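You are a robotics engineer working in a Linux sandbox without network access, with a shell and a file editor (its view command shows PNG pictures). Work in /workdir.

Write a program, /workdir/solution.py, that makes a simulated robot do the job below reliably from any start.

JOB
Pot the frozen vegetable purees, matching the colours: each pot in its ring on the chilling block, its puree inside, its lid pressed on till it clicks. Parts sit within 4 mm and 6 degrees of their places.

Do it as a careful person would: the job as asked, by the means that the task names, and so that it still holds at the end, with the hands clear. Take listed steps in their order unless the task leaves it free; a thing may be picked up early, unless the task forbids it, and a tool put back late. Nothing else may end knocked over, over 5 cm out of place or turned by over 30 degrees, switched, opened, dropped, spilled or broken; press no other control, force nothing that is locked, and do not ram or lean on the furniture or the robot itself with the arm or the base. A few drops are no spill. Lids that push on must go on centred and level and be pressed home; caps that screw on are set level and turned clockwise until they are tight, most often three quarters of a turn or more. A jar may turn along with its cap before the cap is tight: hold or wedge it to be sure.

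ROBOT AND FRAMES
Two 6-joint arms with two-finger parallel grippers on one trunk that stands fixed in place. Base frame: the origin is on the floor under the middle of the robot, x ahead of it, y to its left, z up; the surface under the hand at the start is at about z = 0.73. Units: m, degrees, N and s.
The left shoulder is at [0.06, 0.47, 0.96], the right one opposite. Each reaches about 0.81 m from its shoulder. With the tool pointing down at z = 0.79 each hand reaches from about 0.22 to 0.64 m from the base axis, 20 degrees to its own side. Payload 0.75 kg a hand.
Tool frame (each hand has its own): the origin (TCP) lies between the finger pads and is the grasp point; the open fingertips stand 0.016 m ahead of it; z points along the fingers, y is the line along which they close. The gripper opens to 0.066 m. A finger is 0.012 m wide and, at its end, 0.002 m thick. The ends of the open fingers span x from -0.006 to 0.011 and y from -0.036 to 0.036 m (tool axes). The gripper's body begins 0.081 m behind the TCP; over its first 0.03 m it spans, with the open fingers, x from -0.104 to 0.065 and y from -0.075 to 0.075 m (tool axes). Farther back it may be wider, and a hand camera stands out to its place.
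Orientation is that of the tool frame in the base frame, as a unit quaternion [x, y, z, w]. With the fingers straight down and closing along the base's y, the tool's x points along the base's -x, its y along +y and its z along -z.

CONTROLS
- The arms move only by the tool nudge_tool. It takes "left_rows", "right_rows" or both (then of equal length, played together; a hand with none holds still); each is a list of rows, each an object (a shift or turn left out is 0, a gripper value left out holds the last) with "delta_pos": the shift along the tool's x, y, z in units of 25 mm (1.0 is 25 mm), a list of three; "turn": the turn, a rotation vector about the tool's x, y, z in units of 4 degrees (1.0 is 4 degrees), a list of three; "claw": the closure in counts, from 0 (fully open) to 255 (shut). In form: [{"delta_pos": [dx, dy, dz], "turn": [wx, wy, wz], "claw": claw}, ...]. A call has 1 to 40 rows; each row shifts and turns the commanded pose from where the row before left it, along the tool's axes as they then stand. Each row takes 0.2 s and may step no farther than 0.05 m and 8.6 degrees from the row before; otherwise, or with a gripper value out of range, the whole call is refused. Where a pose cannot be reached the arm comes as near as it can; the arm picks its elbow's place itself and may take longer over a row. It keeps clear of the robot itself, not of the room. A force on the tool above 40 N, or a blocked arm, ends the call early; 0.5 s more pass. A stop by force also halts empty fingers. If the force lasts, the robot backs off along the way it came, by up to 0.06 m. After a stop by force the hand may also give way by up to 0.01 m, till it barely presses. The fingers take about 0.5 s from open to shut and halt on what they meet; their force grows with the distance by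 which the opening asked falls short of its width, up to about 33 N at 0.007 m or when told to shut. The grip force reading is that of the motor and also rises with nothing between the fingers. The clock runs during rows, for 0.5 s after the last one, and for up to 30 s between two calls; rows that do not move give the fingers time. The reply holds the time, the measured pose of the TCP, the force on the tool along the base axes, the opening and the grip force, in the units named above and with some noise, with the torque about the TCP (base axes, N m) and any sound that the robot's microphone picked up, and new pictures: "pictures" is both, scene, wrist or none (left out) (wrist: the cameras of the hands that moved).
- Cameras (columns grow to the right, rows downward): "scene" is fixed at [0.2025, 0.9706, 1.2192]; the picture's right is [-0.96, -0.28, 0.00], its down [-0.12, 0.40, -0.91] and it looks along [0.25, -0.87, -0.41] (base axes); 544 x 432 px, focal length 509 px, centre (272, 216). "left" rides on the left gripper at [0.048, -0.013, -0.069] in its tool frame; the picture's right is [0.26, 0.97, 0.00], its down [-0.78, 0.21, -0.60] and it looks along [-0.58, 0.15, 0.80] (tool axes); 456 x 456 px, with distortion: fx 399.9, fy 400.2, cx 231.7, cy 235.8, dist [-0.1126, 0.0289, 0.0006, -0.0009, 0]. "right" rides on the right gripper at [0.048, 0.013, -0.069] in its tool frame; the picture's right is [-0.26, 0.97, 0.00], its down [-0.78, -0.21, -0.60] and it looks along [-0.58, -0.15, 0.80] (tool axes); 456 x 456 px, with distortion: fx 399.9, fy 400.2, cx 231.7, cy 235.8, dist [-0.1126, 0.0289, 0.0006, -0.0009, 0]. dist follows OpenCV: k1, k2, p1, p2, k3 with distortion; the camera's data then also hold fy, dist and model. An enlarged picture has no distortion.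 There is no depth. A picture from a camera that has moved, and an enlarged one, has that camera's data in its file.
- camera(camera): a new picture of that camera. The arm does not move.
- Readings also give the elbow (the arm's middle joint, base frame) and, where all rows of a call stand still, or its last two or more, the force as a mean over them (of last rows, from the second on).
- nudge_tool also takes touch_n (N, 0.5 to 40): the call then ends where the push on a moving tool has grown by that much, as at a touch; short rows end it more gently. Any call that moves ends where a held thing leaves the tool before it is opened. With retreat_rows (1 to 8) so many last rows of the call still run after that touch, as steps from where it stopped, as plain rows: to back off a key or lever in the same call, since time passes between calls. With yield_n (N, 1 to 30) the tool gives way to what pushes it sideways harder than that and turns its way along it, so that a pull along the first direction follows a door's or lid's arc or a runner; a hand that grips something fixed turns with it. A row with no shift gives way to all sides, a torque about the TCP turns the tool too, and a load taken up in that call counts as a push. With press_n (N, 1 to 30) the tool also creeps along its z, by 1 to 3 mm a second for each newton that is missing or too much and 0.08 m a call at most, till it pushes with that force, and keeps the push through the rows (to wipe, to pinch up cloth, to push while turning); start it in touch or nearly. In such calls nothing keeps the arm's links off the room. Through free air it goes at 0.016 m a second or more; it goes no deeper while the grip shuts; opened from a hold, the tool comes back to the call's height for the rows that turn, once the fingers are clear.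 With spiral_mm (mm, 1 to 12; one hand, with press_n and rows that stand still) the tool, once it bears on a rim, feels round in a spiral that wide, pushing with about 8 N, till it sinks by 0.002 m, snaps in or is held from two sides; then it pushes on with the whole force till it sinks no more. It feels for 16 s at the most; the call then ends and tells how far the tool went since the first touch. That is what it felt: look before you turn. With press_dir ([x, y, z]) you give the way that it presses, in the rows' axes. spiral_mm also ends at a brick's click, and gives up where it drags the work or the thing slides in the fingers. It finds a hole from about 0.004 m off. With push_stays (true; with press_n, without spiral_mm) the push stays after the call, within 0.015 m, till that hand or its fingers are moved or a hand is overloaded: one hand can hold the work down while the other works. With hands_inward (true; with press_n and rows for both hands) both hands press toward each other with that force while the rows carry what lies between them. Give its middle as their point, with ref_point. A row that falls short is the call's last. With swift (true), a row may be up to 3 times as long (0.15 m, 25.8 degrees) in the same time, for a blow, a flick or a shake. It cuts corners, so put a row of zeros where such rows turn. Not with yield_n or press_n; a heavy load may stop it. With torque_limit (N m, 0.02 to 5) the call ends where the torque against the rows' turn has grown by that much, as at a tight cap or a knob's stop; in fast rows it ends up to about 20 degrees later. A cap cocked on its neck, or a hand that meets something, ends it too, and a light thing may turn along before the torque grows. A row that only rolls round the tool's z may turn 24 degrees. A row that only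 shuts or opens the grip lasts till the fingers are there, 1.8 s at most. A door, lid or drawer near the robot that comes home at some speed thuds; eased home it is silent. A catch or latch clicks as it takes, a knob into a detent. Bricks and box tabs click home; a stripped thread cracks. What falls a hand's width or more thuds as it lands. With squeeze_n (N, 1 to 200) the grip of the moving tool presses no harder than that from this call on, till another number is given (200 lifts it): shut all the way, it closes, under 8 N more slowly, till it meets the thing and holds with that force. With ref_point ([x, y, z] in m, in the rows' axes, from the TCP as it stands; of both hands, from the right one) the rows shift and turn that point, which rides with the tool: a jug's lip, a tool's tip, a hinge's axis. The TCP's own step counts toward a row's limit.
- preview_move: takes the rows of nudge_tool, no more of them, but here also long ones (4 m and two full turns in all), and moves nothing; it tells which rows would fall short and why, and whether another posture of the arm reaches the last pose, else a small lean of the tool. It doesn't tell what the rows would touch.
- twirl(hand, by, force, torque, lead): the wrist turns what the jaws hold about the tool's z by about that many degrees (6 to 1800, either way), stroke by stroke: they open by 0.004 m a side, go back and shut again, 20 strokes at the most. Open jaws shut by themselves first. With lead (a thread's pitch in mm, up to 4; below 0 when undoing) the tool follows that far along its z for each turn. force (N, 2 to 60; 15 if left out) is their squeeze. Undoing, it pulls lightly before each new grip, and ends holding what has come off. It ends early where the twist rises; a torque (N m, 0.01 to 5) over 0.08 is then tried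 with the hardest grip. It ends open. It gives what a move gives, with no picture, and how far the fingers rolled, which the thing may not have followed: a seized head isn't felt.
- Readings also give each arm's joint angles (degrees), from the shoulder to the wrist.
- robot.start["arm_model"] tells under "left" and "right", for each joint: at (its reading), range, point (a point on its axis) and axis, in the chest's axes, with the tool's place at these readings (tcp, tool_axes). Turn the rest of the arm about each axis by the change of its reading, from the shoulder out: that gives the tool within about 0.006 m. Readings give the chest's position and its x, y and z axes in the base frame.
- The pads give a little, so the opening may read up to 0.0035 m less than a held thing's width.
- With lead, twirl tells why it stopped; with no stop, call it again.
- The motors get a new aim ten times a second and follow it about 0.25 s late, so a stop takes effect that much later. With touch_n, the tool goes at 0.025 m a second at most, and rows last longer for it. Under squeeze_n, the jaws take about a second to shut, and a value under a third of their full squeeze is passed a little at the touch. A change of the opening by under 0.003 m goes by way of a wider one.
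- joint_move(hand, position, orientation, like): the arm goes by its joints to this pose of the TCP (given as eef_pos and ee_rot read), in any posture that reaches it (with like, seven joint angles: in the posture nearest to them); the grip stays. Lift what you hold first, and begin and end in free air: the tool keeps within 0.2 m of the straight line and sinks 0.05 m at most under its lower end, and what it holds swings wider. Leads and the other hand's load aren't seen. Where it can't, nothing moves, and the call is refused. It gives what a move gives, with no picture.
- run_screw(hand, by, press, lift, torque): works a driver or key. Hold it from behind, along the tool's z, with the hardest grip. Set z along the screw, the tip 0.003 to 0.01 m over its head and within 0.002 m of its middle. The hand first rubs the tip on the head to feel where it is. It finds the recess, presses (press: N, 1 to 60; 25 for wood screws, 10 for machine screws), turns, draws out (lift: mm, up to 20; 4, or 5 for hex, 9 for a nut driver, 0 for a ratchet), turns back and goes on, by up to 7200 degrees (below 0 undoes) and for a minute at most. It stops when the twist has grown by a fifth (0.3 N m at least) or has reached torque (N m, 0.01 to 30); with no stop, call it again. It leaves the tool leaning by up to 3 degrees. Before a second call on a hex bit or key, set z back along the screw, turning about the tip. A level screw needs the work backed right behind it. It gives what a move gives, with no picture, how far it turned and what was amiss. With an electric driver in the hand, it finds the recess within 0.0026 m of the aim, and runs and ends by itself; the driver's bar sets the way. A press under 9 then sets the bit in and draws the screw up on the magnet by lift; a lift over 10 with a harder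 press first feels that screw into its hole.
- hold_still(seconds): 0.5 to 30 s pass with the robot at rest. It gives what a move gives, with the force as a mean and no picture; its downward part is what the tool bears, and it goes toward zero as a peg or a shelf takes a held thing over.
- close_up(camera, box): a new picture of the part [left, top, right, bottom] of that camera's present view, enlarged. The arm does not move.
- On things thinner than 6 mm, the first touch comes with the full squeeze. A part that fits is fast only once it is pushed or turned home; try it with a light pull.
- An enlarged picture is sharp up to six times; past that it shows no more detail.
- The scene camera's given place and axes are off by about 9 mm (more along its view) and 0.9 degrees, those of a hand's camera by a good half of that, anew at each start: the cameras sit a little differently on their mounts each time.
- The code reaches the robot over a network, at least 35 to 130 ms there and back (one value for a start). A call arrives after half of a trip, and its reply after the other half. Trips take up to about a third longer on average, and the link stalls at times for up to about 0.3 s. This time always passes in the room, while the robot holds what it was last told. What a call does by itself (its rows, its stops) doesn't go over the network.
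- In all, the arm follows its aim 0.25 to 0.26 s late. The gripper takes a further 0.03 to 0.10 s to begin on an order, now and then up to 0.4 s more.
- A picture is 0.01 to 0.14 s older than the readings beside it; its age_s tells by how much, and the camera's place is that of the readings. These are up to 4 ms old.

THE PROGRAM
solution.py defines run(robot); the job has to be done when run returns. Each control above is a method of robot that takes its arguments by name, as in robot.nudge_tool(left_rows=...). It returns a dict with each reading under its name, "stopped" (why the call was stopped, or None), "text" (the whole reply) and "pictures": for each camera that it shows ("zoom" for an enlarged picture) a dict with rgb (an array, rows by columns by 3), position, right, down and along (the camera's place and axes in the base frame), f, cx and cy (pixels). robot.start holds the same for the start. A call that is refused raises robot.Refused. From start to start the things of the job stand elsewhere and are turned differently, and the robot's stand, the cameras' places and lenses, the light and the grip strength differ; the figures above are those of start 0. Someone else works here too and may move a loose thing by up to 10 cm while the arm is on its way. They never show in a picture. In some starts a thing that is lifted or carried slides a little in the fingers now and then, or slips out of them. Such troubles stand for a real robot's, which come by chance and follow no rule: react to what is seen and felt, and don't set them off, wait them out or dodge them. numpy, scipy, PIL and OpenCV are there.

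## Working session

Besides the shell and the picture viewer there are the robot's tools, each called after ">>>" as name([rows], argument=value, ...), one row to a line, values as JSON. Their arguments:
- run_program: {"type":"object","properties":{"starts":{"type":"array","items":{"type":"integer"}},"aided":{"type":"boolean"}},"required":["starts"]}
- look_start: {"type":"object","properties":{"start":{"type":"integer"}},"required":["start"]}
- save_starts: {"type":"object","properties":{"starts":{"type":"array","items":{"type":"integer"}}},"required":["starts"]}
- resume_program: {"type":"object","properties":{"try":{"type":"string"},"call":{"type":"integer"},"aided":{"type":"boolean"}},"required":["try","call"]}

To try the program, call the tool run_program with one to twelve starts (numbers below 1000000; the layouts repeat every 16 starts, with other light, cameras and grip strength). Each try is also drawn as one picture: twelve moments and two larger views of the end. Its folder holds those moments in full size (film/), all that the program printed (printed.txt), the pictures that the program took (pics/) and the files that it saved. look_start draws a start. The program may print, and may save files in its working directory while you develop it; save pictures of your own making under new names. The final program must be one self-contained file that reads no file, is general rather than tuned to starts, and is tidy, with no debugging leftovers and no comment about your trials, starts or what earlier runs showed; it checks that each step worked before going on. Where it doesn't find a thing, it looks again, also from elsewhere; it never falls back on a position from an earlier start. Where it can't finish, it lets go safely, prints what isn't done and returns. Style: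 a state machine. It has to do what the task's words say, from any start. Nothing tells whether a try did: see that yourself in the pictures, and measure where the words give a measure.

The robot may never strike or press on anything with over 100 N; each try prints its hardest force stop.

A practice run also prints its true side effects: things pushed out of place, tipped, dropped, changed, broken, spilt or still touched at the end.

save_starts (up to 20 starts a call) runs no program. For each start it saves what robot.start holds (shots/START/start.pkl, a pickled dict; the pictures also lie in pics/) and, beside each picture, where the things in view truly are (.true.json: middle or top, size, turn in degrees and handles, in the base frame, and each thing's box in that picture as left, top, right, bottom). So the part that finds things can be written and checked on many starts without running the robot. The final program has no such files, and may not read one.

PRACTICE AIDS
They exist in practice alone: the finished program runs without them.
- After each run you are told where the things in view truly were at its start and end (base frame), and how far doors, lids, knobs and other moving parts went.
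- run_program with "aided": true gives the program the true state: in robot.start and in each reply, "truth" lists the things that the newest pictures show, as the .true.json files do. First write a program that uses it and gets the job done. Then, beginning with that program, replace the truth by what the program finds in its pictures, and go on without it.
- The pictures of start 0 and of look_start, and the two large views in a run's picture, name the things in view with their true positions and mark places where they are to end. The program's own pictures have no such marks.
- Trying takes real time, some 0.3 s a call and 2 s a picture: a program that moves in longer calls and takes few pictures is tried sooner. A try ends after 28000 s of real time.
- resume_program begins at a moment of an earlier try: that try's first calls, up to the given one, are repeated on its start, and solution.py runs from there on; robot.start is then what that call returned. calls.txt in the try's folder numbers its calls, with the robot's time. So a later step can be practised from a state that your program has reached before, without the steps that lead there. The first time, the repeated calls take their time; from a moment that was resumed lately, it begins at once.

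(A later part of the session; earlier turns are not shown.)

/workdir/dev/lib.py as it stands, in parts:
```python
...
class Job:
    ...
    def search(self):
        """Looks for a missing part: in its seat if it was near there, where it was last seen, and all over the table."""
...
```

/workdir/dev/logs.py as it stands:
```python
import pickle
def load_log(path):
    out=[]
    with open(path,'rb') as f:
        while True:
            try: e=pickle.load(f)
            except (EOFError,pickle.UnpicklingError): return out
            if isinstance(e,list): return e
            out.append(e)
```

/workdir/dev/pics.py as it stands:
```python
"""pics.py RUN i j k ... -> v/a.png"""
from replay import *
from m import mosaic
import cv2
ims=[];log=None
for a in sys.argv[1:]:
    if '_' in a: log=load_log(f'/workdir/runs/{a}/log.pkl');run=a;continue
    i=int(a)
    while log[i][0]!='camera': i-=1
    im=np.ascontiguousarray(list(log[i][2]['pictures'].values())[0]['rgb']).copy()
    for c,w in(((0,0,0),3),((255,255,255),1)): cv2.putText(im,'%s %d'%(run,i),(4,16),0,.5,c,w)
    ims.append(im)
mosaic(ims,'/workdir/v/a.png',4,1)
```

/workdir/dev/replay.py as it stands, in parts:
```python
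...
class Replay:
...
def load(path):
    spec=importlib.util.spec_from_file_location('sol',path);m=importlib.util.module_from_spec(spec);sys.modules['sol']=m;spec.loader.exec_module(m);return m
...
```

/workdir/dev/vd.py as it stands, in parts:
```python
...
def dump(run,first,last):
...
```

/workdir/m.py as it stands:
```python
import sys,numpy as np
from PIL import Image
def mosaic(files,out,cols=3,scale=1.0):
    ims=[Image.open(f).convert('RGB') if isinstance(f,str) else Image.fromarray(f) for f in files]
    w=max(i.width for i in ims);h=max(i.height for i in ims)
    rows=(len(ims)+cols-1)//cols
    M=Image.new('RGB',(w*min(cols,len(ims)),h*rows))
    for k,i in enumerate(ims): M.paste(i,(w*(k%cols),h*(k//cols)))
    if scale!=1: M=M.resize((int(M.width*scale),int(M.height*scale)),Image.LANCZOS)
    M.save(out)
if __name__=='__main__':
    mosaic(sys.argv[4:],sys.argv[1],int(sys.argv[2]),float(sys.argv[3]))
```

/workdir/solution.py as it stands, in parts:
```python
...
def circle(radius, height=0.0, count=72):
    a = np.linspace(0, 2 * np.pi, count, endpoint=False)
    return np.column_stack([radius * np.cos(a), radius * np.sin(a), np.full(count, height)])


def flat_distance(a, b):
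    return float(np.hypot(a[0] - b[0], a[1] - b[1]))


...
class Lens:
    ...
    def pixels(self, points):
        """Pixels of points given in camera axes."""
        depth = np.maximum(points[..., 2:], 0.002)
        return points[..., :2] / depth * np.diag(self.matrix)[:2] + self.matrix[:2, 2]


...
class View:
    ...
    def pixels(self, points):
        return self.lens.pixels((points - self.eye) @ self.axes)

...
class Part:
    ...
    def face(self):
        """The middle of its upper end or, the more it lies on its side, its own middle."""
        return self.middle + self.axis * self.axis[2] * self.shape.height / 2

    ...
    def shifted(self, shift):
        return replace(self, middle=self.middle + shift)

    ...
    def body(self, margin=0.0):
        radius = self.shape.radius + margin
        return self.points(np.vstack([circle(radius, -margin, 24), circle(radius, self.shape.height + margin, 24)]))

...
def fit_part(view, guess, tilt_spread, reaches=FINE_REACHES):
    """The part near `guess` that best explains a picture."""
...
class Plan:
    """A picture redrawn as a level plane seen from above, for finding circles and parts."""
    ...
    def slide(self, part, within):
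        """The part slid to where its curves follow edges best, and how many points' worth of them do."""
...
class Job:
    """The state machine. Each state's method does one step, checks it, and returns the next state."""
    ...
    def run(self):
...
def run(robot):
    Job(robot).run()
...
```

```bash
cd /workdir; cat src/e_bench.py src/f_plan.py
```

```text
# ---------------------------------------------------------------- what is known of the table

def name_of(shape, colour):
    return f"{colour} {shape.name}"


class Bench:
    """The block with its coloured rings, the parts seated on it, and the loose parts."""

    def __init__(self, calibration):
        self.calibration = calibration
        self.rings = {}      # colour: centre in the block's axes
        self.seated = {}     # name: part in the block's axes
        self.loose = {}      # name: part
        self.last_seen = {}  # name: place

    @property
    def block_pose(self):
        x, y, yaw = self.calibration.block
        return np.array([x, y, 0.0]), about_z(yaw)

    def block_distance(self, points):
        position, axes = self.block_pose
        return box_distance((points - position) @ axes, 0.0, BLOCK_HALF)

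    def parts(self):
        return [*self.loose.values(), *(part.moved(self.block_pose) for part in self.seated.values())]

    def goal(self, shape, colour, foot_z):
        """A part over its ring or, if that holds its pot already, over the pot."""
        pot = self.seated.get(name_of(POT, colour))
        x, y, _ = pot.middle if pot else self.rings[colour]
        z = foot_z + (np.clip(pot.foot[2] - POT.seat_z, -0.002, 0.002) if pot else 0.0)
        return Part(shape, np.array([x, y, z + shape.height / 2]), colour=colour).moved(self.block_pose)

    def off_centre(self, part):
        """How far, in a level plane, a part is from the middle of its ring."""
        return (part.middle - on_block(self.calibration.block, self.rings[part.colour])) * [1, 1, 0]

    def note(self, part):
        self.loose[part.name] = part.settled()
        self.last_seen[part.name] = part.middle

    def seat(self, part):
        self.loose.pop(part.name, None)
        self.seated[part.name] = part.relative_to(self.block_pose)
        self.last_seen[part.name] = part.middle

    def track_block(self, view, start=None, least=0.6):
        """Refines the calibration by the rings in a picture. False if they are not where they should be."""
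        bare = view.without(part.body(0.002) for part in self.parts())
        expected, spread = self.calibration.expect(view.side, view.reading)
        if start is None:
            fit = fit_block(bare, expected, spread, (8, 5, 3, 2, 2))
        else:
            fit = fit_block(bare, expected, spread, (12, 10, 8, 5, 3, 2, 2), np.r_[expected[:6], start])
        if fit.seen["rings"] < 0.06:
            return start is None
        surprise = (fit.values - expected) @ np.linalg.solve(spread, fit.values - expected)
        note("  block", fit.seen["rings"], fit.support["rings"], surprise, (fit.values - expected)[6:] * 1000)
        if fit.support["rings"] < least or surprise > 150:
            return False
        self.calibration.absorb(view.side, view.reading, fit.values, fit.spread)
        view.set_pose(self.calibration.true_pose(view.side, view.reading))
        return True

    def find_block(self, view, anew, least=0.6):
        """Looks for the block anywhere in a picture. False if it does not show well."""
        guess, score = spot_block(view)
        if score < least:
            return False
        yaw = self.calibration.block[2]
        guess[2] = yaw + (guess[2] - yaw + np.pi / 2) % np.pi - np.pi / 2
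        known = self.calibration.state.copy(), self.calibration.spread.copy()
        if anew:
            self.calibration.release_block(guess)
        found = self.track_block(view, guess, 0.75 if anew else 0.6)
        if not found:
            self.calibration.state, self.calibration.spread = known
        return found

    def read_rings(self, views):
        band = circle((RING_OUTER + RING_INNER) / 2)
        costs = []
        for centre in RING_CENTRES:
            samples = [view.colours(on_block(self.calibration.block, centre + band)) for view in views]
            costs.append(np.mean([colour_costs(colours) for colours in samples if len(colours) > 20], axis=0))
        self.rings = {COLOURS[colour]: RING_CENTRES[ring] for ring, colour in zip(*linear_sum_assignment(costs))}

    def ground_at(self, place):
        return BLOCK_Z if self.block_distance(place) < 0 else ground_under(place)

    def on_table(self, place):
        return self.block_distance(place) > 0 and card_distance(np.r_[place[:2], TABLE_Z]) > -0.01

    def update(self, views):
        """Notes the loose parts that these pictures show, and returns their names."""
        things = one_each([s for view in views for s in spot_parts(view, (TABLE_Z + BOARD_Z) / 2, self.on_table)])
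        seen = []
        for shape in SHAPES:
            mine = [s for s in things if s.part.shape is shape]
            colours = [colour for colour in COLOURS if name_of(shape, colour) not in self.seated]
            costs = np.array([[self.doubt(s, colour) for colour in colours] for s in mine]).reshape(len(mine), len(colours))
            for row, column in zip(*linear_sum_assignment(np.minimum(costs, 12))):
                if costs[row, column] < 12:
                    part = replace(mine[row].part, colour=colours[column])
                    self.note(part)
                    seen.append(part.name)
        return seen

    def refind(self, view, guess, within):
        """Notes a loose part afresh if it shows near the guess, in its colour."""
        sighting = find_part(view, guess, within, margin=3, least=0.62)
        if sighting is None or not has_colour(view, sighting.part):
            return False
        self.note(sighting.part)
        return True

    def find_askew(self, view, shape, colour):
        """Notes a part as loose if it shows on the brim of its seat."""
        return self.refind(view, self.goal(shape, colour, shape.entry_z - 0.005), 0.03)

    def find_stray(self, view, shape, colour):
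        """Notes a part as loose if it shows in any attitude, on the table or on the block."""
        def is_free(place):
            return all(flat_distance(place, part.middle) > 0.025 for part in self.parts())

        found = [find_fallen(view, Part(shape, place - UP * shape.height / 2, colour=colour), self.ground_at(place))
                 for place in blobs(view, shape, colour, BLOCK_Z + 0.01) if is_free(place)]
        found = [s for s in found if s and s.quality > 0.7 and is_free(s.part.middle) and card_distance(s.part.middle) > 0]
        if found:
            self.note(clearest(found).part)
        return bool(found)

    def doubt(self, sighting, colour):
        """How much speaks against a sighting being the part of this colour."""
        known = self.loose.get(name_of(sighting.part.shape, colour))
        elsewhere = known is not None and flat_distance(known.middle, sighting.part.middle) > 0.025
        return sighting.costs[COLOURS.index(colour)] + (8 + 8 * elsewhere) * max(0.9 - sighting.quality, 0) + 6 * elsewhere

    def measure_pot(self, view, colour):
        """Notes afresh where an open pot stands in its ring. False if it does not show there."""
        known = self.goal(POT, colour, POT.seat_z)
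        sighting = find_part(view, replace(known, shape=FILLED_POT), 0.005, least=0.7)
        if sighting is not None:
            note("  pot", (sighting.part.middle - known.middle) * 1000, sighting.quality)
            self.seat(replace(sighting.part, shape=POT))
        return sighting is not None

    def confirm(self, view, shape, colour):
        """The part as a slanting view shows it in its seat, or None if it does not sit there."""
        is_open = shape is not POT and self.measure_pot(view, colour)
        seat = self.goal(shape, colour, shape.seat_z)
        if is_open or shape is PUREE:
            return seat if is_open and shape is PUREE and circle_support(view, seat.top, PUREE.marks[0][0]) > 0.68 else None
        sighting = find_part(view, seat, 0.008, margin=8)
        if sighting is None:
            return None
        part = sighting.part
        note("confirm", part.name, (part.middle - seat.middle) * 1000, part.tilt / DEG, sighting.quality)
        if part.tilt > 6 * DEG or abs(part.middle[2] - seat.middle[2]) > 0.005:
            return None
        if shape is LID:  # its height is better known than measured
            ray = part.top - view.eye
            part = part.shifted(ray * (CLOSED_Z - part.top[2]) / ray[2])
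        note("  off", self.off_centre(part) * 1000)
        return part if np.linalg.norm(self.off_centre(part)) < 0.004 else None


# ---------------------------------------------------------------- choosing poses

LEANS = np.r_[10:38:4, 38:52:2] * DEG
LANDING_LEANS = np.r_[-62:50:6] * DEG  # below zero, the camera is underneath
TURNS = np.outer((1, -1), np.r_[4:20:4, 22:180:10]).ravel() * DEG  # of a hand's heading from its arm's


def headings(hand, place):
    return bearing(hand.side, place) + TURNS


def hold_at(part, lean, height):
    """A part in the axes of a tool that leans so and has the corner of its fingertips at a height on the part."""
    tool = leaning(0.0, lean)
    return replace(part, middle=FINGER_CORNER + tool.T @ [0.0015, 0, part.shape.height / 2 - height], axis=tool.T @ UP)


def hand_pose(hold, part, heading):
    """The pose of a hand with this heading at which what it holds coincides with `part`."""
    level = leaning(heading, 0.0)
    tool = swing(UP, part.axis) @ swing(level @ hold.axis, UP) @ level
    return part.middle - tool @ hold.middle, tool


def strain(q):
    """How awkward a posture is: near 0 if it is comfortable, infinite if the arm cannot take it."""
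    waist, shoulder, elbow, roll, pitch, turn = np.abs(q[0]) / DEG, *(q[1:3] / DEG), *(np.abs(q[3:]) / DEG)
    if not (waist < 110 and -60 < shoulder < 70.8 and 26 < elbow < 165 and roll < 160 and 9 < pitch < 115 and turn < 168):
        return np.inf
    excess = np.array([(shoulder - 63) / 4, (55 - elbow) / 15, (elbow - 140) / 20, (28 - pitch) / 10,
                       (roll - 80) / 50, (turn - 155) / 12])
    return float(np.sum(np.maximum(excess, 0) ** 2))


@dataclass
class Move:
    """One hand's carrying of a part to its seat or, for want of reach, to a spot on the table."""
    cost: float
    hand: Hand = None
    hold: Part = None
    heading: float = 0.0
    goal: Part = None
    to_seat: bool = True


class Planner:
    """Rates the hands' poses by posture and by the room around them, apart from the named parts.

    Poses like the shunned ones, at which something has gone wrong, cost extra.
    """

    def __init__(self, bench, ignoring=(), shunned=()):
        self.bench, self.shunned = bench, shunned
        self.others = [part for part in bench.parts() if part.name not in ignoring]
        self.columns = np.array([[*part.middle[:2], part.shape.radius + 0.004 + np.sin(part.tilt) * part.shape.height / 2,
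                                  max(part.body()[:, 2].max(), ground_under(part.middle) + part.shape.height)]
                                 for part in self.others]).reshape(-1, 4)
        self.tables = {}

    def crowding(self, pose):
        points, room = hull_at(pose), HAND_HULL[:, 3]
        x, y, z = points.T
        at_x, at_y, radius, top = self.columns.T[:, :, None]
        gaps = np.vstack([z - TABLE_Z, card_distance(points), wall_distance(points), np.maximum(x - PLATFORM_X, z - PLATFORM_Z),
                          np.maximum(self.bench.block_distance(points) - 0.002, z - BLOCK_Z),
                          np.maximum(np.hypot(x - at_x, y - at_y) - radius, z - top)])
        boards = np.array([np.maximum(box_distance(points, *board) - 0.004, z - BOARD_Z) for board in BOARDS])
        slack, board_slack = (((g - room) / (0.001 + 0.5 * room)).min(axis=1) for g in (gaps, boards))
        return np.inf if slack.min() < -1 else 3 * (np.exp(-slack).sum() + np.exp(-np.maximum(board_slack, -0.7)).sum())

    def height_error(self, part):
        """How much higher a loose part must truly stand than it was measured, to rest on the table or a board."""
        if self.bench.block_distance(part.middle) < part.shape.radius:
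            return 0.0
        is_flat = part.fallen or part.tilt < 1e-3
        return (BOARD_Z if is_flat and part.bottom > (TABLE_Z + BOARD_Z) / 2 else TABLE_Z) - part.bottom

    def rate(self, hand, pose, height_error=0.0):
        """The cost of a pose, and its joint angles."""
        q = inverse(hand.side, pose)
        if q[2] < ELBOW_BEND + 1e-3 or wall_distance(elbow_at(hand.side, q)) < ELBOW_ROOM:
            return np.inf, q
        cost = self.crowding(raised(pose, height_error))
        if cost < np.inf:
            q = hand.joints_for(pose, rounds=1)
            cost += sum(2.0 for position, tool in self.shunned
                        if np.linalg.norm(position - pose[0]) < 0.08 and np.trace(tool.T @ pose[1]) > 2.85)
        return cost + strain(q), q

    def easiest(self, hand, poses, near):
        """Of some poses, each with a cost of its own, the best for an arm that comes from joint angles `near`."""
        rated = [(self.rate(hand, pose), own, k) for k, (pose, own) in enumerate(poses)]
        return min((cost + own + 0.5 * np.abs(q - near).sum(), k) for (cost, q), own, k in rated)

    def easiest_pose(self, hand, poses, near):
        cost, k = self.easiest(hand, poses, near)
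        return cost, poses[k][0]

    def best_heading(self, hand, hold, part):
        options = headings(hand, part.middle)
        cost, k = self.easiest(hand, [(hand_pose(hold, part, heading), 0.0) for heading in options], hand.joints)
        return cost, options[k]

    def viewpoint(self, hand, target, eye_z, near=None, laden=False):
        """Cost and pose of a look at a place, past what the hand holds, slanting enough to show how a part leans."""
        poses = []
        for lean, heading in product((42, 34, 26), headings(hand, target)):
            tool = leaning(heading, lean * DEG)
            ray = tool @ hand.mount[1] @ ([0.33 * hand.outward, -0.38, 1.0] if laden else [0.0, -0.2, 1.0])
            poses.append(((target + ray * (eye_z - target[2]) / ray[2] - tool @ hand.mount[0], tool), (42 - lean) / 6))
        return self.easiest_pose(hand, poses, hand.joints if near is None else near)

    def pressing(self, hand, lid):
        """Cost and pose of the fingertips on the middle of a lid."""
        poses = [(hand_pose(hold_at(lid, lean, LID.height), lid, heading), ((lean - 26 * DEG) / (14 * DEG)) ** 2)
                 for lean, heading in product(LEANS[::2], headings(hand, lid.middle))]
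        return self.easiest_pose(hand, poses, hand.joints)

    def table(self, hand, part):
        """Cost and last joint angle of holding a part where it is, by lean and heading."""
        if (hand, part) not in self.tables:
            dip = LID_DIP if part.shape is LID and self.bench.block_distance(part.middle) < 0 else 0.0
            holds, error = [hold_at(part, lean + dip, part.shape.grip_height) for lean in LEANS], self.height_error(part)
            rated = [[self.rate(hand, hand_pose(hold, part, heading), error) for heading in headings(hand, part.middle)]
                     for hold in holds]
            self.tables[hand, part] = np.array([[(cost, q[5]) for cost, q in row] for row in rated]).transpose(2, 0, 1)
        return self.tables[hand, part]

    def leg(self, hand, part, goal):
        """The best way for one hand to carry a part to a goal."""
        (pick, pick_turn), (place, place_turn) = self.table(hand, part), self.table(hand, goal)
        pick = pick + 0.3 * (pick_turn * hand.outward > 0) + 0.5 * ((LEANS[:, None] - 26 * DEG) / (14 * DEG)) ** 2
        total = pick[:, :, None] + place[:, None, :] + 0.08 * (pick_turn[:, :, None] - place_turn[:, None, :]) ** 2
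        lean, heading, _ = np.unravel_index(total.argmin(), total.shape)
        return Move(total.min(), hand, hold_at(part, LEANS[lean], part.shape.grip_height), headings(hand, part.middle)[heading], goal)

    def free_spots(self, part):
        """The part as it would stand at the roomiest flat places between the arms."""
        spots = []
        for x, y in product(np.arange(0.27, 0.66, 0.015), np.arange(-0.30, 0.301, 0.015)):
            place = np.array([x, y, TABLE_Z])
            to_boards = min(box_distance(place, *board) for board in BOARDS)
            to_parts = min((flat_distance(place, other.middle) - other.shape.radius for other in self.others), default=1.0)
            room = min(abs(to_boards) - 0.004, self.bench.block_distance(place), card_distance(place), to_parts - 0.005)
            if room > part.shape.radius + 0.016:
                place[2] = ground_under(place) + part.shape.height / 2
                spots.append((min(room, 0.075) - 0.1 * abs(y) - 0.03 * x, replace(part, middle=place, axis=UP)))
        chosen = []
        for _, spot in sorted(spots, key=lambda item: -item[0]):
            if len(chosen) < 10 and all(flat_distance(spot.middle, other.middle) > 0.055 for other in chosen):
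                chosen.append(spot)
        return chosen

    def sketch(self, hands, part, seat):
        """A first idea of which hand takes a part, and how."""
        direct = min((self.leg(hand, part, seat) for hand in hands), key=lambda move: move.cost)
        return direct if direct.cost < 6 else min((self.leg(hand, part, part) for hand in hands), key=lambda move: move.cost)

    def plan(self, hand, hands, part, seat):
        """The first move, by one hand, of the best way to seat a part; its cost is infinite if there is none."""
        best = self.leg(hand, part, seat)
        to_beat = best.cost
        for spot in self.free_spots(part) if to_beat > 6 else ():
            first = self.leg(hand, part, spot)
            if 4 + first.cost < to_beat:
                total = 4 + first.cost + min(self.leg(second, spot, seat).cost for second in hands)
                if total < to_beat:
                    best, to_beat = replace(first, to_seat=False), total
        return best

    def spot_for(self, hand, hold, hands, seat):
        """Where a hand can best set down what it holds, for a new grasp; None if it reaches no free spot."""
        best, to_beat = None, np.inf
        for spot in self.free_spots(hold):
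            cost = self.best_heading(hand, hold, spot)[0]
            if cost < to_beat:
                cost += min(100, *(self.leg(second, spot, seat).cost for second in hands))
                if cost < to_beat:
                    best, to_beat = spot, cost
        return best

    def pickup(self, hand, part):
        """Cost and tool axes for taking a fallen part, with the fingers pointing as much toward its foot as they can."""
        along = np.arctan2(part.axis[1], part.axis[0]) + np.array([-188, -180, -172, -8, 0, 8]) * DEG
        tools = [leaning(heading, lean) for lean, heading in product(LEANS, along if part.lies else headings(hand, part.middle))]
        poses = [((part.pinch - tool @ PAD + UP * self.height_error(part), tool),
                  angle_between(tool[:, 2], -part.axis) / (5 * DEG) + 5 * abs(tool[:, 1] @ part.axis)) for tool in tools]
        cost, (_, tool) = self.easiest_pose(hand, poses, hand.joints)
        return cost, tool

    def readiness(self, hands, part):
        """The cost of taking a part on its side so that one turn of the hand can stand it up."""
        tools = [leaning(np.arctan2(-part.axis[1], -part.axis[0]) + turn, 36 * DEG) for turn in (-8 * DEG, 8 * DEG)]
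        return min(20, *(self.rate(hand, (part.pinch - tool @ PAD, tool))[0] for hand, tool in product(hands, tools)))

    def landing(self, hand, hands, hold):
        """The hand's best pose for setting a fallen part down upright, or else on its side; None if there is none."""
        best, to_beat = None, np.inf
        for spot, lean in product(self.free_spots(hold), LANDING_LEANS):
            tilt = angle_between(leaning(0.0, lean) @ hold.axis, UP)
            topples = tilt > 45 * DEG
            own = ((tilt - 78 * DEG * topples) / (9 * DEG)) ** 2 + 12 * topples  # a lid any steeper would fall back
            for heading in headings(hand, spot.middle) if own < to_beat else ():
                part = hold.moved((np.zeros(3), leaning(heading, lean)))
                pose = spot.foot - [*part.middle[:2], part.bottom], leaning(heading, lean)
                cost, q = self.rate(hand, pose)
                cost += own + 0.3 * np.abs(q - hand.joints).sum()
                if topples and cost < to_beat:
                    cost += self.readiness(hands, hold.moved(pose))
                if cost < to_beat:
                    best, to_beat = pose, cost
        note("  landing", to_beat)
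        return best
```

```bash
cd /workdir/dev; cat > r_pur.py <<'E'
import glob,re,sys,numpy as np
rows=[]
for f in sorted(glob.glob('/workdir/runs/0[23][3-5]_*/notes.txt')+glob.glob('/workdir/runs/033_*/notes.txt')):
    cur=None;lows=[];hold=np.zeros(3)
    for l in open(f):
        m=re.match(r'\[(\d+)\] plan (\w+ \w+).* (True|\[.*\])$',l)
        if m: cur=m[2] if m[3]=='True' else None;lows=[];hold=np.zeros(3);lean=re.search(r'lean (\S+)',l)[1]
        m=re.match(r'\[(\d+)\]   hold \[(.*?)\]',l)
        if m: hold=hold+np.array(m[2].split(),float)
        m=re.match(r'\[(\d+)\] lower \[(.*?)\]',l)
        if m and cur and 'puree' in cur:
            lows.append(np.array(m[2].split(),float))
            if len(lows)==2: rows.append((f.split('/')[3],m[1],cur,lows[0][2],lows[1][2],np.hypot(*lows[1][:2]),hold,lean))
rows=list({(r[0],r[1]):r for r in rows}.values())
z=np.array([r[4] for r in rows]);print(len(z),np.quantile(z,[0,.02,.1,.5,.9,.98,1]))
print(np.quantile([r[3] for r in rows],[0,.02,.1,.5,.9,.98,1]))
for r in sorted(rows,key=lambda r:r[4])[:14]: print(*r)
E
python3 r_pur.py; cat replay.py | head -60
```

```text
285 [-8.4   -4.3   -2.6    0.197  2.     2.4    2.5  ]
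[-4.6   -3.632 -1.7    0.858  2.1    2.5    2.9  ]
033_start98 280 green puree -4.4 -8.4 3.1400636936215163 [ 5.262  0.113 -6.852] 42.00
024_start66 261 red puree -3.6 -5.8 2.7459060435491964 [ 2.328 -0.023 -4.16 ] 34.00
025_start83 359 yellow puree -2.7 -5.4 3.2557641192199416 [ 3.28  -0.183 -3.954] 26.00
024_start64 281 red puree -2.3 -4.7 2.1633307652783937 [ 3.282  0.039 -4.952] 26.00
025_start87 215 green puree -3.4 -4.4 3.1780497164141406 [ 2.3  0.3 -4.3] 34.00
025_start76 204 red puree -0.3 -4.3 2.3769728648009423 [ 3.042  0.213 -6.452] 30.00
025_start76 291 purple puree 0.778 -4.3 3.2015621187164247 [-0.214  0.885  2.102] 34.00
025_start78 224 red puree -2.7 -4.3 1.8384776310850237 [ 1.088 -0.038 -2.703] 26.00
025_start85 284 green puree -0.122 -4.1 0.7280109889280518 [ 3.438e+00 -2.000e-03 -6.719e+00] 40.00
024_start73 378 white puree -0.372 -3.9 2.193171219946131 [-0.361 -0.852  3.359] 30.00
025_start82 394 white puree -2.5 -3.7 1.140175425099138 [ 3.29  -0.422 -4.691] 26.00
033_start94 269 green puree 0.312 -3.7 0.8544003745317531 [ 4.075  0.08  -7.62 ] 38.00
033_start96 297 green puree 1.6 -3.5 2.2561028345356955 [ 0.878 -0.151 -0.834] 38.00
024_start66 312 orange puree 1.9 -3.3 1.7691806012954132 [ 0.103 -0.241 -0.571] 26.00
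"""replays a try's replies into the Job of the current (or a given) source"""
import pickle,sys,importlib.util,builtins,numpy as np
sys.path.insert(0,'/workdir/dev');sys.path.insert(0,'/workdir')
np.set_printoptions(precision=2,suppress=True,linewidth=200)
from logs import load_log
class End(BaseException): pass
class Replay:
    class Refused(Exception): pass
    def __init__(s,log,stop=None): s.log=log;s.start=log[0][2];s.i=0;s.stop=stop
    def __getattr__(s,name):
        def g(**k):
            if s.i+1>=len(s.log) or s.i==s.stop: raise End('end at %d'%s.i)
            m,kk,r=s.log[s.i+1]
            if m!=name: raise End('call %d is %s, not %s'%(s.i+1,m,name))
            s.i+=1
            if isinstance(r,str): raise s.Refused(r)
            return r
        return g
    def truth(s,back=0): return {t['name']:t for t in s.log[s.i-back][2].get('truth',[])}
def load(path):
    spec=importlib.util.spec_from_file_location('sol',path);m=importlib.util.module_from_spec(spec);sys.modules['sol']=m;spec.loader.exec_module(m);return m
def replay(run,hook=None,src=None,stop=None):
    log=load_log(f'/workdir/runs/{run}/log.pkl');m=load(src or f'/workdir/runs/{run}/solution.py')
    r=Replay(log,stop);job=m.Job(r);m.note=(lambda *a:hook(m,job,r,*a)) if hook else (lambda *a:None)
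    try: job.run()
    except End as e: print(e)
    return m,job,r
VEG={'red':'tomato','green':'pea','orange':'carrot','purple':'beetroot','white':'potato','yellow':'pumpkin'}
def tname(name):
    c,k=name.split();return {'pot':f'{c} freezer pot','lid':f'{c} pot lid','puree':f'frozen {VEG[c]} puree'}[k]
```

```bash
cd /workdir/dev; python3 pics.py 033_start96 139 146 153 160 033_start90 501 033_start97 460 033_start99 127 033_start94 64; cat > t_inv.py <<'E'
from replay import *
def go(run,calls):
    done=set()
    m=load(f'/workdir/runs/{run}/solution.py');log=load_log(f'/workdir/runs/{run}/log.pkl')
    r=Replay(log,max(calls)+1);job=m.Job(r);m.note=lambda *a:None
    oe=m.one_each
    def one_each(ss):
        out=oe(ss)
        for o in out:
            if o.part.fallen:
                print(run,r.i,'fallen:',[(s.part.shape.name,s.part.middle.round(3).tolist(),round(s.part.tilt/m.DEG),round(s.fit.evidence),round(s.quality,2)) for s in sorted(ss,key=lambda s:-s.fit.evidence) if m.flat_distance(s.part.middle,o.part.middle)<0.035][:6])
        return out
    m.one_each=one_each
    import builtins
    try: job.run()
    except End as e: print(e)
go(sys.argv[1],[int(sys.argv[2])])
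E
(python3 t_inv.py 033_start96 165; python3 t_inv.py 033_start90 141 ) > /tmp/a.txt 2>&1 & (python3 t_inv.py 033_start98 150; python3 t_inv.py 033_start95 94) > /tmp/b.txt 2>&1; wait; cat /tmp/a.txt /tmp/b.txt | cut -c1-420
```

```text
033_start96 43 fallen: [('lid', [0.627, 0.18, 0.728], 180, 76, 0.6)]
033_start96 139 fallen: [('pot', [0.371, 0.328, 0.761], 163, 53, 0.92), ('lid', [0.365, 0.316, 0.745], 164, 42, 0.58)]
purple pot, approach: it has fallen over
033_start96 146 fallen: [('pot', [0.371, 0.328, 0.76], 162, 55, 0.91)]
purple pot, approach: it has fallen over
033_start96 153 fallen: [('pot', [0.37, 0.327, 0.76], 162, 54, 0.88)]
purple pot, approach: it has fallen over
033_start96 160 fallen: [('pot', [0.37, 0.327, 0.76], 162, 59, 0.93), ('pot', [0.368, 0.327, 0.755], 11, 35, 0.61)]
purple pot, approach: it has fallen over
end at 166
033_start90 43 fallen: [('lid', [0.663, 0.313, 0.725], 180, 93, 0.98), ('pot', [0.661, 0.311, 0.761], 0, 91, 0.87), ('pot', [0.662, 0.31, 0.762], 0, 83, 0.71), ('lid', [0.66, 0.288, 0.726], 169, 81, 0.84), ('pot', [0.662, 0.309, 0.763], 180, 47, 0.9), ('pot', [0.663, 0.313, 0.759], 171, 47, 0.95)]
end at 142
033_start98 43 fallen: [('pot', [0.366, 0.217, 0.759], 169, 46, 0.87), ('pot', [0.365, 0.217, 0.753], 165, 37, 0.76), ('pot', [0.368, 0.22, 0.768], 157, 25, 0.8)]
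033_start98 145 fallen: [('pot', [0.367, 0.217, 0.758], 165, 52, 0.92)]
purple pot, approach: it has fallen over
end at 151
033_start95 43 fallen: [('pot', [0.376, 0.437, 0.758], 161, 62, 1.0), ('pot', [0.369, 0.43, 0.753], 16, 56, 0.63), ('lid', [0.368, 0.448, 0.724], 178, 42, 0.78), ('puree', [0.369, 0.433, 0.761], 18, 37, 0.67), ('pot', [0.369, 0.438, 0.76], 12, 35, 0.65), ('pot', [0.376, 0.438, 0.759], 161, 33, 0.95)]
end at 95
```

View /workdir/v/a.png

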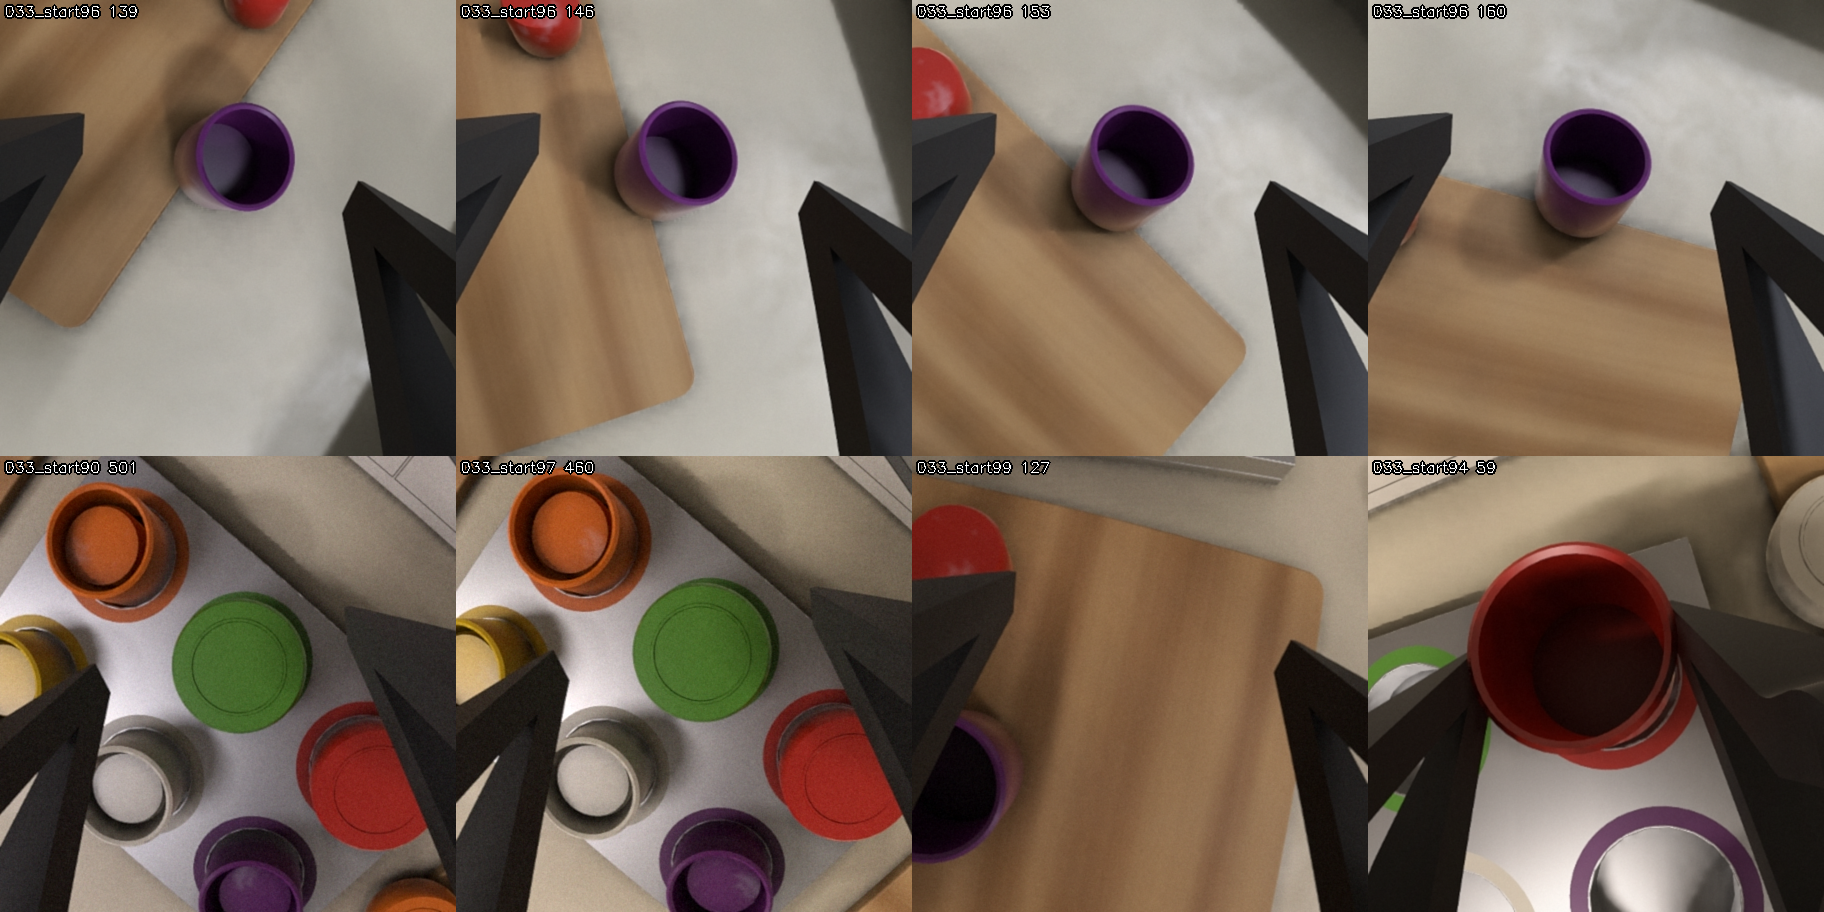

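```bash
cd /workdir/dev; cat > t_lid.py <<'E'
from replay import *
run,call=sys.argv[1],int(sys.argv[2])
m=load(f'/workdir/runs/{run}/solution.py');log=load_log(f'/workdir/runs/{run}/log.pkl')
r=Replay(log,call);job=m.Job(r);m.note=lambda *a:None
fp=m.find_part
def find_part(view,guess,within,*a,**k):
    if r.i==call: pickle.dump((view,guess),open(f'/tmp/lid_{run}.pkl','wb'))
    return fp(view,guess,within,*a,**k)
m.find_part=find_part
try: job.run()
except End as e: print(e)
view,guess=pickle.load(open(f'/tmp/lid_{run}.pkl','rb'))
plan=m.Plan(view,guess.face[2],guess.face,0.012+2.6*guess.shape.radius)
sc,slid=plan.slide(guess,0.012)
print(guess.middle,guess.axis,'slid',(slid.middle-guess.middle)*1000,sc)
for s in [m.fit_part(view,slid,.5*m.DEG),m.fit_part(view,slid,.5*m.DEG,(0.005,0.004,0.003)+m.FINE_REACHES),m.fit_part(view,guess,.5*m.DEG)]+[m.fit_part(view,slid.shifted(d),.5*m.DEG) for d in m.circle(.0025,count=6)]:
    print((s.part.middle-guess.middle)*1000,round(s.quality,2),round(s.fit.evidence),{k:round(float(v),2) for k,v in s.fit.support.items()})
E
python3 t_lid.py 033_start90 501 > /tmp/a.txt 2>&1 & python3 t_lid.py 033_start97 460 > /tmp/b.txt 2>&1; wait; cat /tmp/a.txt /tmp/b.txt; grep -A14 -F '[501] !!!' ../runs/033_start90/notes.txt | cut -c1-140;  grep -B8 -A10 -F '[567] !!!' ../runs/033_start89/notes.txt | cut -c1-140
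```

```text
green lid, centre: it does not show under the hand
end at 501
[0.58 0.   0.78] [0. 0. 1.] slid [-5. -9.  0.] 62.63073665612507
[-5.7  -9.45  0.9 ] 0.28 -8 {'outline': 0.2, 'mark': 0.37}
[-5.3  -8.27  3.69] 0.26 -13 {'outline': 0.18, 'mark': 0.33}
[ 1.03 -0.57  3.34] 0.2 -20 {'outline': 0.31, 'mark': 0.08}
[-3.25 -9.16 -0.51] 0.21 -20 {'outline': 0.16, 'mark': 0.27}
[-4.79 -7.27 -0.94] 0.19 -21 {'outline': 0.18, 'mark': 0.21}
[-5.9  -7.72  2.15] 0.26 -16 {'outline': 0.21, 'mark': 0.3}
[-7.6  -8.73 -2.3 ] 0.25 -15 {'outline': 0.17, 'mark': 0.33}
[ -5.48 -10.81  -0.16] 0.24 -14 {'outline': 0.17, 'mark': 0.32}
[ -4.17 -11.16   2.25] 0.26 -17 {'outline': 0.16, 'mark': 0.37}
green lid, centre: it does not show under the hand
end at 460
[0.57 0.   0.78] [-0.  0.  1.] slid [-5. -6.  0.] 57.08571836201087
[-5.25 -5.72  1.91] 0.27 -15 {'outline': 0.19, 'mark': 0.35}
[-2.59 -6.86  6.97] 0.25 -12 {'outline': 0.21, 'mark': 0.29}
[-0.14 -0.76  0.38] 0.19 -22 {'outline': 0.29, 'mark': 0.1}
[-2.15 -6.14  3.11] 0.17 -21 {'outline': 0.16, 'mark': 0.19}
[-3.92 -5.07 -0.39] 0.18 -22 {'outline': 0.11, 'mark': 0.25}
[-6.21 -5.31  0.42] 0.21 -17 {'outline': 0.16, 'mark': 0.27}
[-6.99 -5.49  1.89] 0.25 -12 {'outline': 0.26, 'mark': 0.25}
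[-5.84 -8.18 -1.58] 0.3 -5 {'outline': 0.34, 'mark': 0.25}
[-4.18 -7.64  1.56] 0.26 -12 {'outline': 0.21, 'mark': 0.32}
[501] !!! green lid, centre: it does not show under the hand
[505]   block 0.22 1.00 0.66 [-0.2  0.1  1. ]
[505] confirm green lid [-0.8  1.1 -2.8] 0.28 0.73
[505]   off [-0.998 -0.023  0.   ]
[508]   hover [ 0.418 -0.302 -0.593] 0.70
[509]   steps 1
[510]   down [-0.117 -0.621 -0.768] [  49.    67.8   36.9  -31.3   50.1 -127.7]
[512]   hold [ 1.7  0.  -1.4] 0.47 0.84
[512]   block 0.07 0.97 0.52 [ 0.275  0.145 -0.299]
[512]   centre [-0.88   0.107  0.   ]
[513]   centre [-0.185  0.043  0.   ]
[517]   block 0.22 0.97 0.17 [-0.009  0.003  0.019]
[517] confirm green lid [-0.785  0.697 -0.092] 0.19 0.59
[517]   off [-0.535  0.259  0.   ]
[520] plan orange lid [ 0.529 -0.173  0.75 ] [ 1.5 -3.2  3.7] tilt 0.00 right 2.74 lean 14.00 74.38 [0.33  0.    0.738]
[534]   off [1.1 1.7 0. ]
[536]   steps 1
[537]   touch [0.5 0.6 2.4]
[538] pushed 17 True [4.7, 3.7, 15.1] [ 38.2  64.7  46.6  21.4  22.  154.7]
[542]   block 0.21 1.00 0.11 [ 0.248  0.147 -0.399]
[542] confirm green lid [ 0.7  2.3 -2.5] 0.23 0.69
[542]   off [0.9 1.6 0. ]
[547]   hover [-0.562  0.438  0.268] 0.80
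[567] !!! green lid, centre: the hand would not line up
[571]   block 0.26 0.96 0.45 [-0.296  0.185  0.43 ]
[571] confirm green lid [ 0.6  2.5 -0.7] 0.22 0.79
[571]   off [0.8 1.3 0. ]
[574]   hover [ 0.1 -0.1  1.1] 0.84
[594] !!! green lid, centre: the hand would not line up
[598]   block 0.23 0.97 0.80 [-0.136  0.202  0.309]
[598] confirm green lid [ 0.2  2.2 -1.1] 0.21 0.74
[598]   off [0.7 1.2 0. ]
[601]   hover [ 0.2 -0.1  1.9] 0.89
[621] !!! green lid, centre: the hand would not line up
```

```bash
cd /workdir; cat src/b_view.py
```

```text
# ---------------------------------------------------------------- pictures

class Lens:
    """Turns one camera's pictures into pinhole pictures."""
    MARGIN = 20

    def __init__(self, picture):
        height, width = picture["rgb"].shape[:2]
        given = np.array([[picture["f"], 0, picture["cx"]], [0, picture.get("fy", picture["f"]), picture["cy"]], [0, 0, 1]])
        self.matrix = given + [[0, 0, self.MARGIN], [0, 0, self.MARGIN], [0, 0, 0]]
        size = (width + 2 * self.MARGIN, height + 2 * self.MARGIN)
        distortion = np.array(picture.get("dist", np.zeros(5)), float)
        self.maps = cv2.initUndistortRectifyMap(given, distortion, None, self.matrix, size, cv2.CV_32FC1)
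        u, v = self.maps
        self.valid = ((u > 2) & (u < width - 3) & (v > 2) & (v < height - 3)).astype(np.uint8)

    def straighten(self, rgb):
        return cv2.remap(np.asarray(rgb, np.float32), *self.maps, cv2.INTER_LINEAR, borderMode=cv2.BORDER_REPLICATE)

    def pixels(self, points):
        """Pixels of points given in camera axes."""
        depth = np.maximum(points[..., 2:], 0.002)
        return points[..., :2] / depth * np.diag(self.matrix)[:2] + self.matrix[:2, 2]


def sample(image, pixels, interpolation=cv2.INTER_LINEAR):
    grid = np.asarray(pixels, np.float32)
    if grid.ndim == 2:
        return sample(image, grid[:, None], interpolation)[:, 0]
    return cv2.remap(image, grid, None, interpolation, borderMode=cv2.BORDER_CONSTANT)


def opponent(rgb):
    """Brightness and two colour differences, the latter stressed since shadows hardly change them."""
    return cv2.transform(rgb, np.array([[0.33, 0.34, 0.33], [1.0, -1.0, 0.0], [0.5, 0.5, -1.0]], np.float32))


def finger_points(points, opening):
    """Points of one finger, for both fingers."""
    shifted = points + [0, opening / 2, 0]
    return shifted, shifted * [1, -1, 1]


class View:
    """A hand camera's picture, where it was taken from, and which of its pixels nothing hides."""

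    def __init__(self, rgb, lens, mount, side, reading, pose, opening):
        self.lens, self.mount, self.side, self.reading, self.opening = lens, mount, side, reading, opening
        self.rgb = cv2.GaussianBlur(lens.straighten(rgb), (0, 0), 0.7)
        self.channels = opponent(self.rgb)
        self.set_pose(pose)
        self.clear = lens.valid.copy()
        for finger in finger_points(np.vstack([FINGER_EDGE, FINGER_ROOT]), opening):
            self.hide(finger @ pose[1].T + pose[0])
        steps = np.linalg.norm(self.channels[::3, 1:] - self.channels[::3, :-1], axis=2)
        self.grain = max(float(np.median(steps[self.clear[::3, 1:] > 0])), 0.5)

    def set_pose(self, pose):
        self.pose = pose
        self.eye, self.axes = pose[0] + pose[1] @ self.mount[0], pose[1] @ self.mount[1]

    def pixels(self, points):
        return self.lens.pixels((points - self.eye) @ self.axes)

    def hide(self, points, margin=3):
        """Marks the convex body with these corners as being in the way."""
        ahead = points[(points - self.eye) @ self.axes[:, 2] > 0.002]
        if len(ahead) >= 3:
            hull = cv2.convexHull(np.clip(self.pixels(ahead), -2e4, 2e4).round().astype(np.int32))
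            cv2.fillConvexPoly(self.clear, hull, 0)
            cv2.polylines(self.clear, [hull], True, 0, 2 * margin)

    def without(self, bodies):
        """A copy in which these convex bodies are hidden as well."""
        other = copy(self)
        other.clear = self.clear.copy()
        for points in bodies:
            other.hide(points)
        return other

    def shows(self, pixels):
        return sample(self.clear, pixels, cv2.INTER_NEAREST) > 0

    def colours(self, points):
        pixels = self.pixels(points)
        return sample(self.rgb, pixels)[self.shows(pixels)]

    def edges(self, pixels, normals, reach):
        """Offset along each normal of the clearest edge within `reach` pixels, and its strength in grains."""
        offsets = np.arange(-reach - 1.0, reach + 1.01, 0.5)
        along = normals[:, ::-1] * [1, -1]
        line = pixels[:, None] + offsets[None, :, None] * normals[:, None]
        profile = sum(sample(self.channels, line + shift * along[:, None]) for shift in (-1.5, 0, 1.5)) / 3
        slope = np.linalg.norm(profile[:, 2:] - profile[:, :-2], axis=2)
        inner = slope[:, 1:-1]
        peaks = (inner >= slope[:, :-2]) & (inner > slope[:, 2:]) & self.shows(line[:, 2:-2])
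        best = np.argmax(peaks * inner / (1 + (offsets[2:-2] / reach) ** 2), axis=1)
        rows = np.arange(len(best))
        before, top, after = slope[rows, best], slope[rows, best + 1], slope[rows, best + 2]
        found = offsets[best + 2] + 0.25 * (before - after) / np.minimum(before - 2 * top + after, -1e-6)
        return np.clip(found, -reach, reach), peaks[rows, best] * top / self.grain


CHANCE = 0.35  # how much an arbitrary point seems to lie on an edge


@dataclass
class Fit:
    values: np.ndarray
    spread: np.ndarray
    support: dict   # per curve: the share of its visible points that lie on an edge
    seen: dict      # per curve: the share of its points that are visible
    evidence: float  # how many more points lie on clear edges than chance would have it


def fit_edges(views, curves, placement, prior, spread, reaches, start=None):
    """Adjusts parameters until a body's curves lie on picture edges.

    `placement(view, values)` gives the body's (rotation, shift) into camera axes, and
    `curves(view, rotation, shift)` its visible curves by name, each as (points, tangents) in body axes.
    """
    values = np.array(prior if start is None else start, float)
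    stiffness = np.linalg.inv(spread)
    steps = np.eye(len(values)) * 1e-5
    information, support, seen, evidence = stiffness, {}, {}, 0.0

    def pixels_at(view, trial, points):
        turn, shift = placement(view, trial)
        return view.lens.pixels(points @ turn.T + shift)

    for reach in reaches:
        rows, gaps, weights, tally = [], [], [], {}
        for view in views:
            named = curves(view, *placement(view, values))
            names = np.concatenate([[name] * len(points) for name, (points, _) in named.items()])
            points, tangents = (np.vstack(part) for part in zip(*named.values()))
            pixels = pixels_at(view, values, points)
            visible = view.shows(pixels)
            on_edge = np.zeros(len(points), bool)
            if visible.any():
                points, tangents, pixels = points[visible], tangents[visible], pixels[visible]
                normals = unit(pixels_at(view, values, points + 1e-5 * tangents) - pixels + 1e-12)[:, ::-1] * [1, -1]
                gap, strength = view.edges(pixels, normals, reach)
                rows.append(np.column_stack([((pixels_at(view, values + step, points) - pixels) * normals).sum(1) / 1e-5
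                                             for step in steps]))
                gaps.append(gap)
                weights.append(strength ** 2 / (strength ** 2 + 4.0))
                on_edge[visible] = (strength > 1.5) & (np.abs(gap) < reach / 2)
            for name in named:
                mine = names == name
                tally[name] = tally.get(name, 0) + np.array([mine.sum(), visible[mine].sum(), on_edge[mine].sum()])
        support = {name: hits / max(shown, 1) for name, (_, shown, hits) in tally.items()}
        seen = {name: shown / max(total, 1) for name, (total, shown, _) in tally.items()}
        if not rows:
            break
        slope, gap, weight = np.vstack(rows), np.concatenate(gaps), np.concatenate(weights)
        evidence = float(np.sum(weight / (1 + (2 * gap / reach) ** 4) - CHANCE))
        change = np.zeros(len(values))
        for width in (0.5, 0.3, 0.2):
            trust = weight / (1 + ((gap - slope @ change) / max(width * reach, 0.5)) ** 2)
            information = stiffness + slope.T @ (slope * trust[:, None])
            change = np.linalg.solve(information, slope.T @ (trust * gap) + stiffness @ (prior - values))
        values = values + change
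    return Fit(values, np.linalg.inv(information), support, seen, evidence)


def polyline(corners, spacing):
    """Points and tangents along straight pieces, sparing the corners."""
    points, tangents = [], []
    for a, b in zip(corners[:-1], corners[1:]):
        count = int(np.linalg.norm(b - a) / spacing)
        points.append(a + np.outer((np.arange(count) + 0.5) / max(count, 1), b - a))
        tangents.append(np.tile(unit(b - a), (count, 1)))
    return np.vstack(points), np.vstack(tangents)


@cache
def round_curve(radius, height, spacing=0.002):
    points = circle(radius, height, round(2 * np.pi * radius / spacing))
    return points, np.cross(UP, points) / radius


def locate_camera(views, given):
    """The camera's true mount, from the outline of the fingers in pictures taken at one opening."""
    fingers = [polyline(edge, 0.0012) for edge in finger_points(FINGER_EDGE, views[0].opening)]
    points, tangents = (np.vstack(part) for part in zip(*fingers))
    lens = views[0].lens
    bare = [copy(view) for view in views]
    for view in bare:
        view.clear = lens.valid
    pixels = lens.pixels((points - given[0]) @ given[1])
    outward = unit(lens.pixels((points + 1e-5 * tangents - given[0]) @ given[1]) - pixels)[:, ::-1] * [1, -1]
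    outward[len(points) // 2:] *= -1
    outward *= -np.sign(outward[len(points) // 2 - 1, 0])
    light = cv2.GaussianBlur(np.log(np.mean([view.rgb.max(2) for view in views], axis=0) + 15), (0, 0), 2)
    across, deep = np.arange(-0.016, 0.0161, 0.001), np.arange(-0.030, 0.0301, 0.002)
    best = (-np.inf, None)
    for depth in deep:
        shifts = np.array(list(product(across, across, [depth])))
        trial = lens.pixels(((points - given[0]) @ given[1])[None] - shifts[:, None])
        outside, inside = trial + 4 * outward, trial - 4 * outward
        shown = sample(lens.valid, outside, cv2.INTER_NEAREST) * sample(lens.valid, inside, cv2.INTER_NEAREST)
        score = (np.clip(sample(light, outside) - sample(light, inside), -0.6, 0.6) * shown).sum(1)
        if score.max() > best[0]:
            best = score.max(), given[1] @ shifts[score.argmax()]

    def placement(_, values):
        axes = rotation(values[3:]) @ given[1]
        return axes.T, -axes.T @ (given[0] + values[:3])

    fit = fit_edges(bare, lambda *_: {"fingers": (points, tangents)}, placement, np.zeros(6),
                    np.diag([0.01 ** 2] * 3 + [(0.3 * DEG) ** 2] * 3), (8, 5, 3, 2, 2), np.r_[best[1], 0, 0, 0])
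    return (given[0] + fit.values[:3], rotation(fit.values[3:]) @ given[1]), fit.support["fingers"]
```

```bash
cd /workdir/dev; python3 - <<'E'
from replay import *
import cv2
from m import mosaic
m=load('/workdir/runs/033_start90/solution.py');ims=[]
for run,call in (('033_start90',501),('033_start97',460)):
    view,guess=pickle.load(open(f'/tmp/lid_{run}.pkl','rb'))
    im=np.clip(view.rgb*(0.5+0.5*view.clear[...,None]),0,255).astype(np.uint8).copy()
    for p in view.pixels(guess.body()): cv2.circle(im,tuple(int(x) for x in p),2,(255,0,255),-1)
    ims.append(im);print(view.side,view.opening,view.eye,guess.middle*1000)
    log=load_log(f'/workdir/runs/{run}/log.pkl')
    for i in range(call-6,call+1):
        n,k,r=log[i];print(i,n,list(k),len(k.get('left_rows',k.get('right_rows',[]))),*([r['time'],r['left_opening'],r['right_opening'],r['left_eef_pos'],r['right_eef_pos']] if n!='camera' else [k]))
mosaic(ims,'/workdir/v/a.png',2,1)
E
```

```text
right 0.0655 [ 0.59 -0.01  0.92] [575.57   2.12 775.75]
495 nudge_tool ['right_rows', 'press_n', 'press_dir'] 15 909.0 0.066 0.0 [0.3899, 0.54, 1.0608] [0.5709, -0.0068, 0.7955]
496 nudge_tool ['right_rows'] 8 911.2 0.066 0.0 [0.3899, 0.54, 1.0608] [0.5767, -0.0035, 0.821]
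497 joint_move ['hand', 'position', 'like', 'orientation'] 0 912.1 0.066 0.0 [0.3899, 0.54, 1.0608] [0.5739, -0.0061, 0.8194]
498 nudge_tool ['right_rows'] 6 913.9 0.066 0.0655 [0.3899, 0.54, 1.0608] [0.5467, -0.0405, 0.8654]
499 camera ['camera'] 0 {'camera': 'right'}
500 nudge_tool ['right_rows'] 7 916.6 0.066 0.0655 [0.3899, 0.54, 1.0608] [0.5654, -0.0166, 0.8306]
501 camera ['camera'] 0 {'camera': 'right'}
right 0.0659 [ 0.59 -0.01  0.92] [574.05   2.96 775.75]
454 nudge_tool ['right_rows', 'press_n', 'press_dir'] 15 839.8 0.0659 0.0 [0.3877, 0.5404, 1.0634] [0.5627, -0.0054, 0.7904]
455 nudge_tool ['right_rows'] 8 842.0 0.0659 0.0 [0.3877, 0.5404, 1.0634] [0.5664, -0.0015, 0.8114]
456 joint_move ['hand', 'position', 'like', 'orientation'] 0 842.9 0.0659 0.0 [0.3877, 0.5404, 1.0634] [0.5635, -0.0038, 0.8089]
457 nudge_tool ['right_rows'] 5 844.4 0.0659 0.0659 [0.3877, 0.5404, 1.0634] [0.5452, -0.0321, 0.8644]
458 camera ['camera'] 0 {'camera': 'right'}
459 nudge_tool ['right_rows'] 6 846.9 0.0659 0.0659 [0.3877, 0.5404, 1.0634] [0.5633, -0.0105, 0.8327]
460 camera ['camera'] 0 {'camera': 'right'}
```

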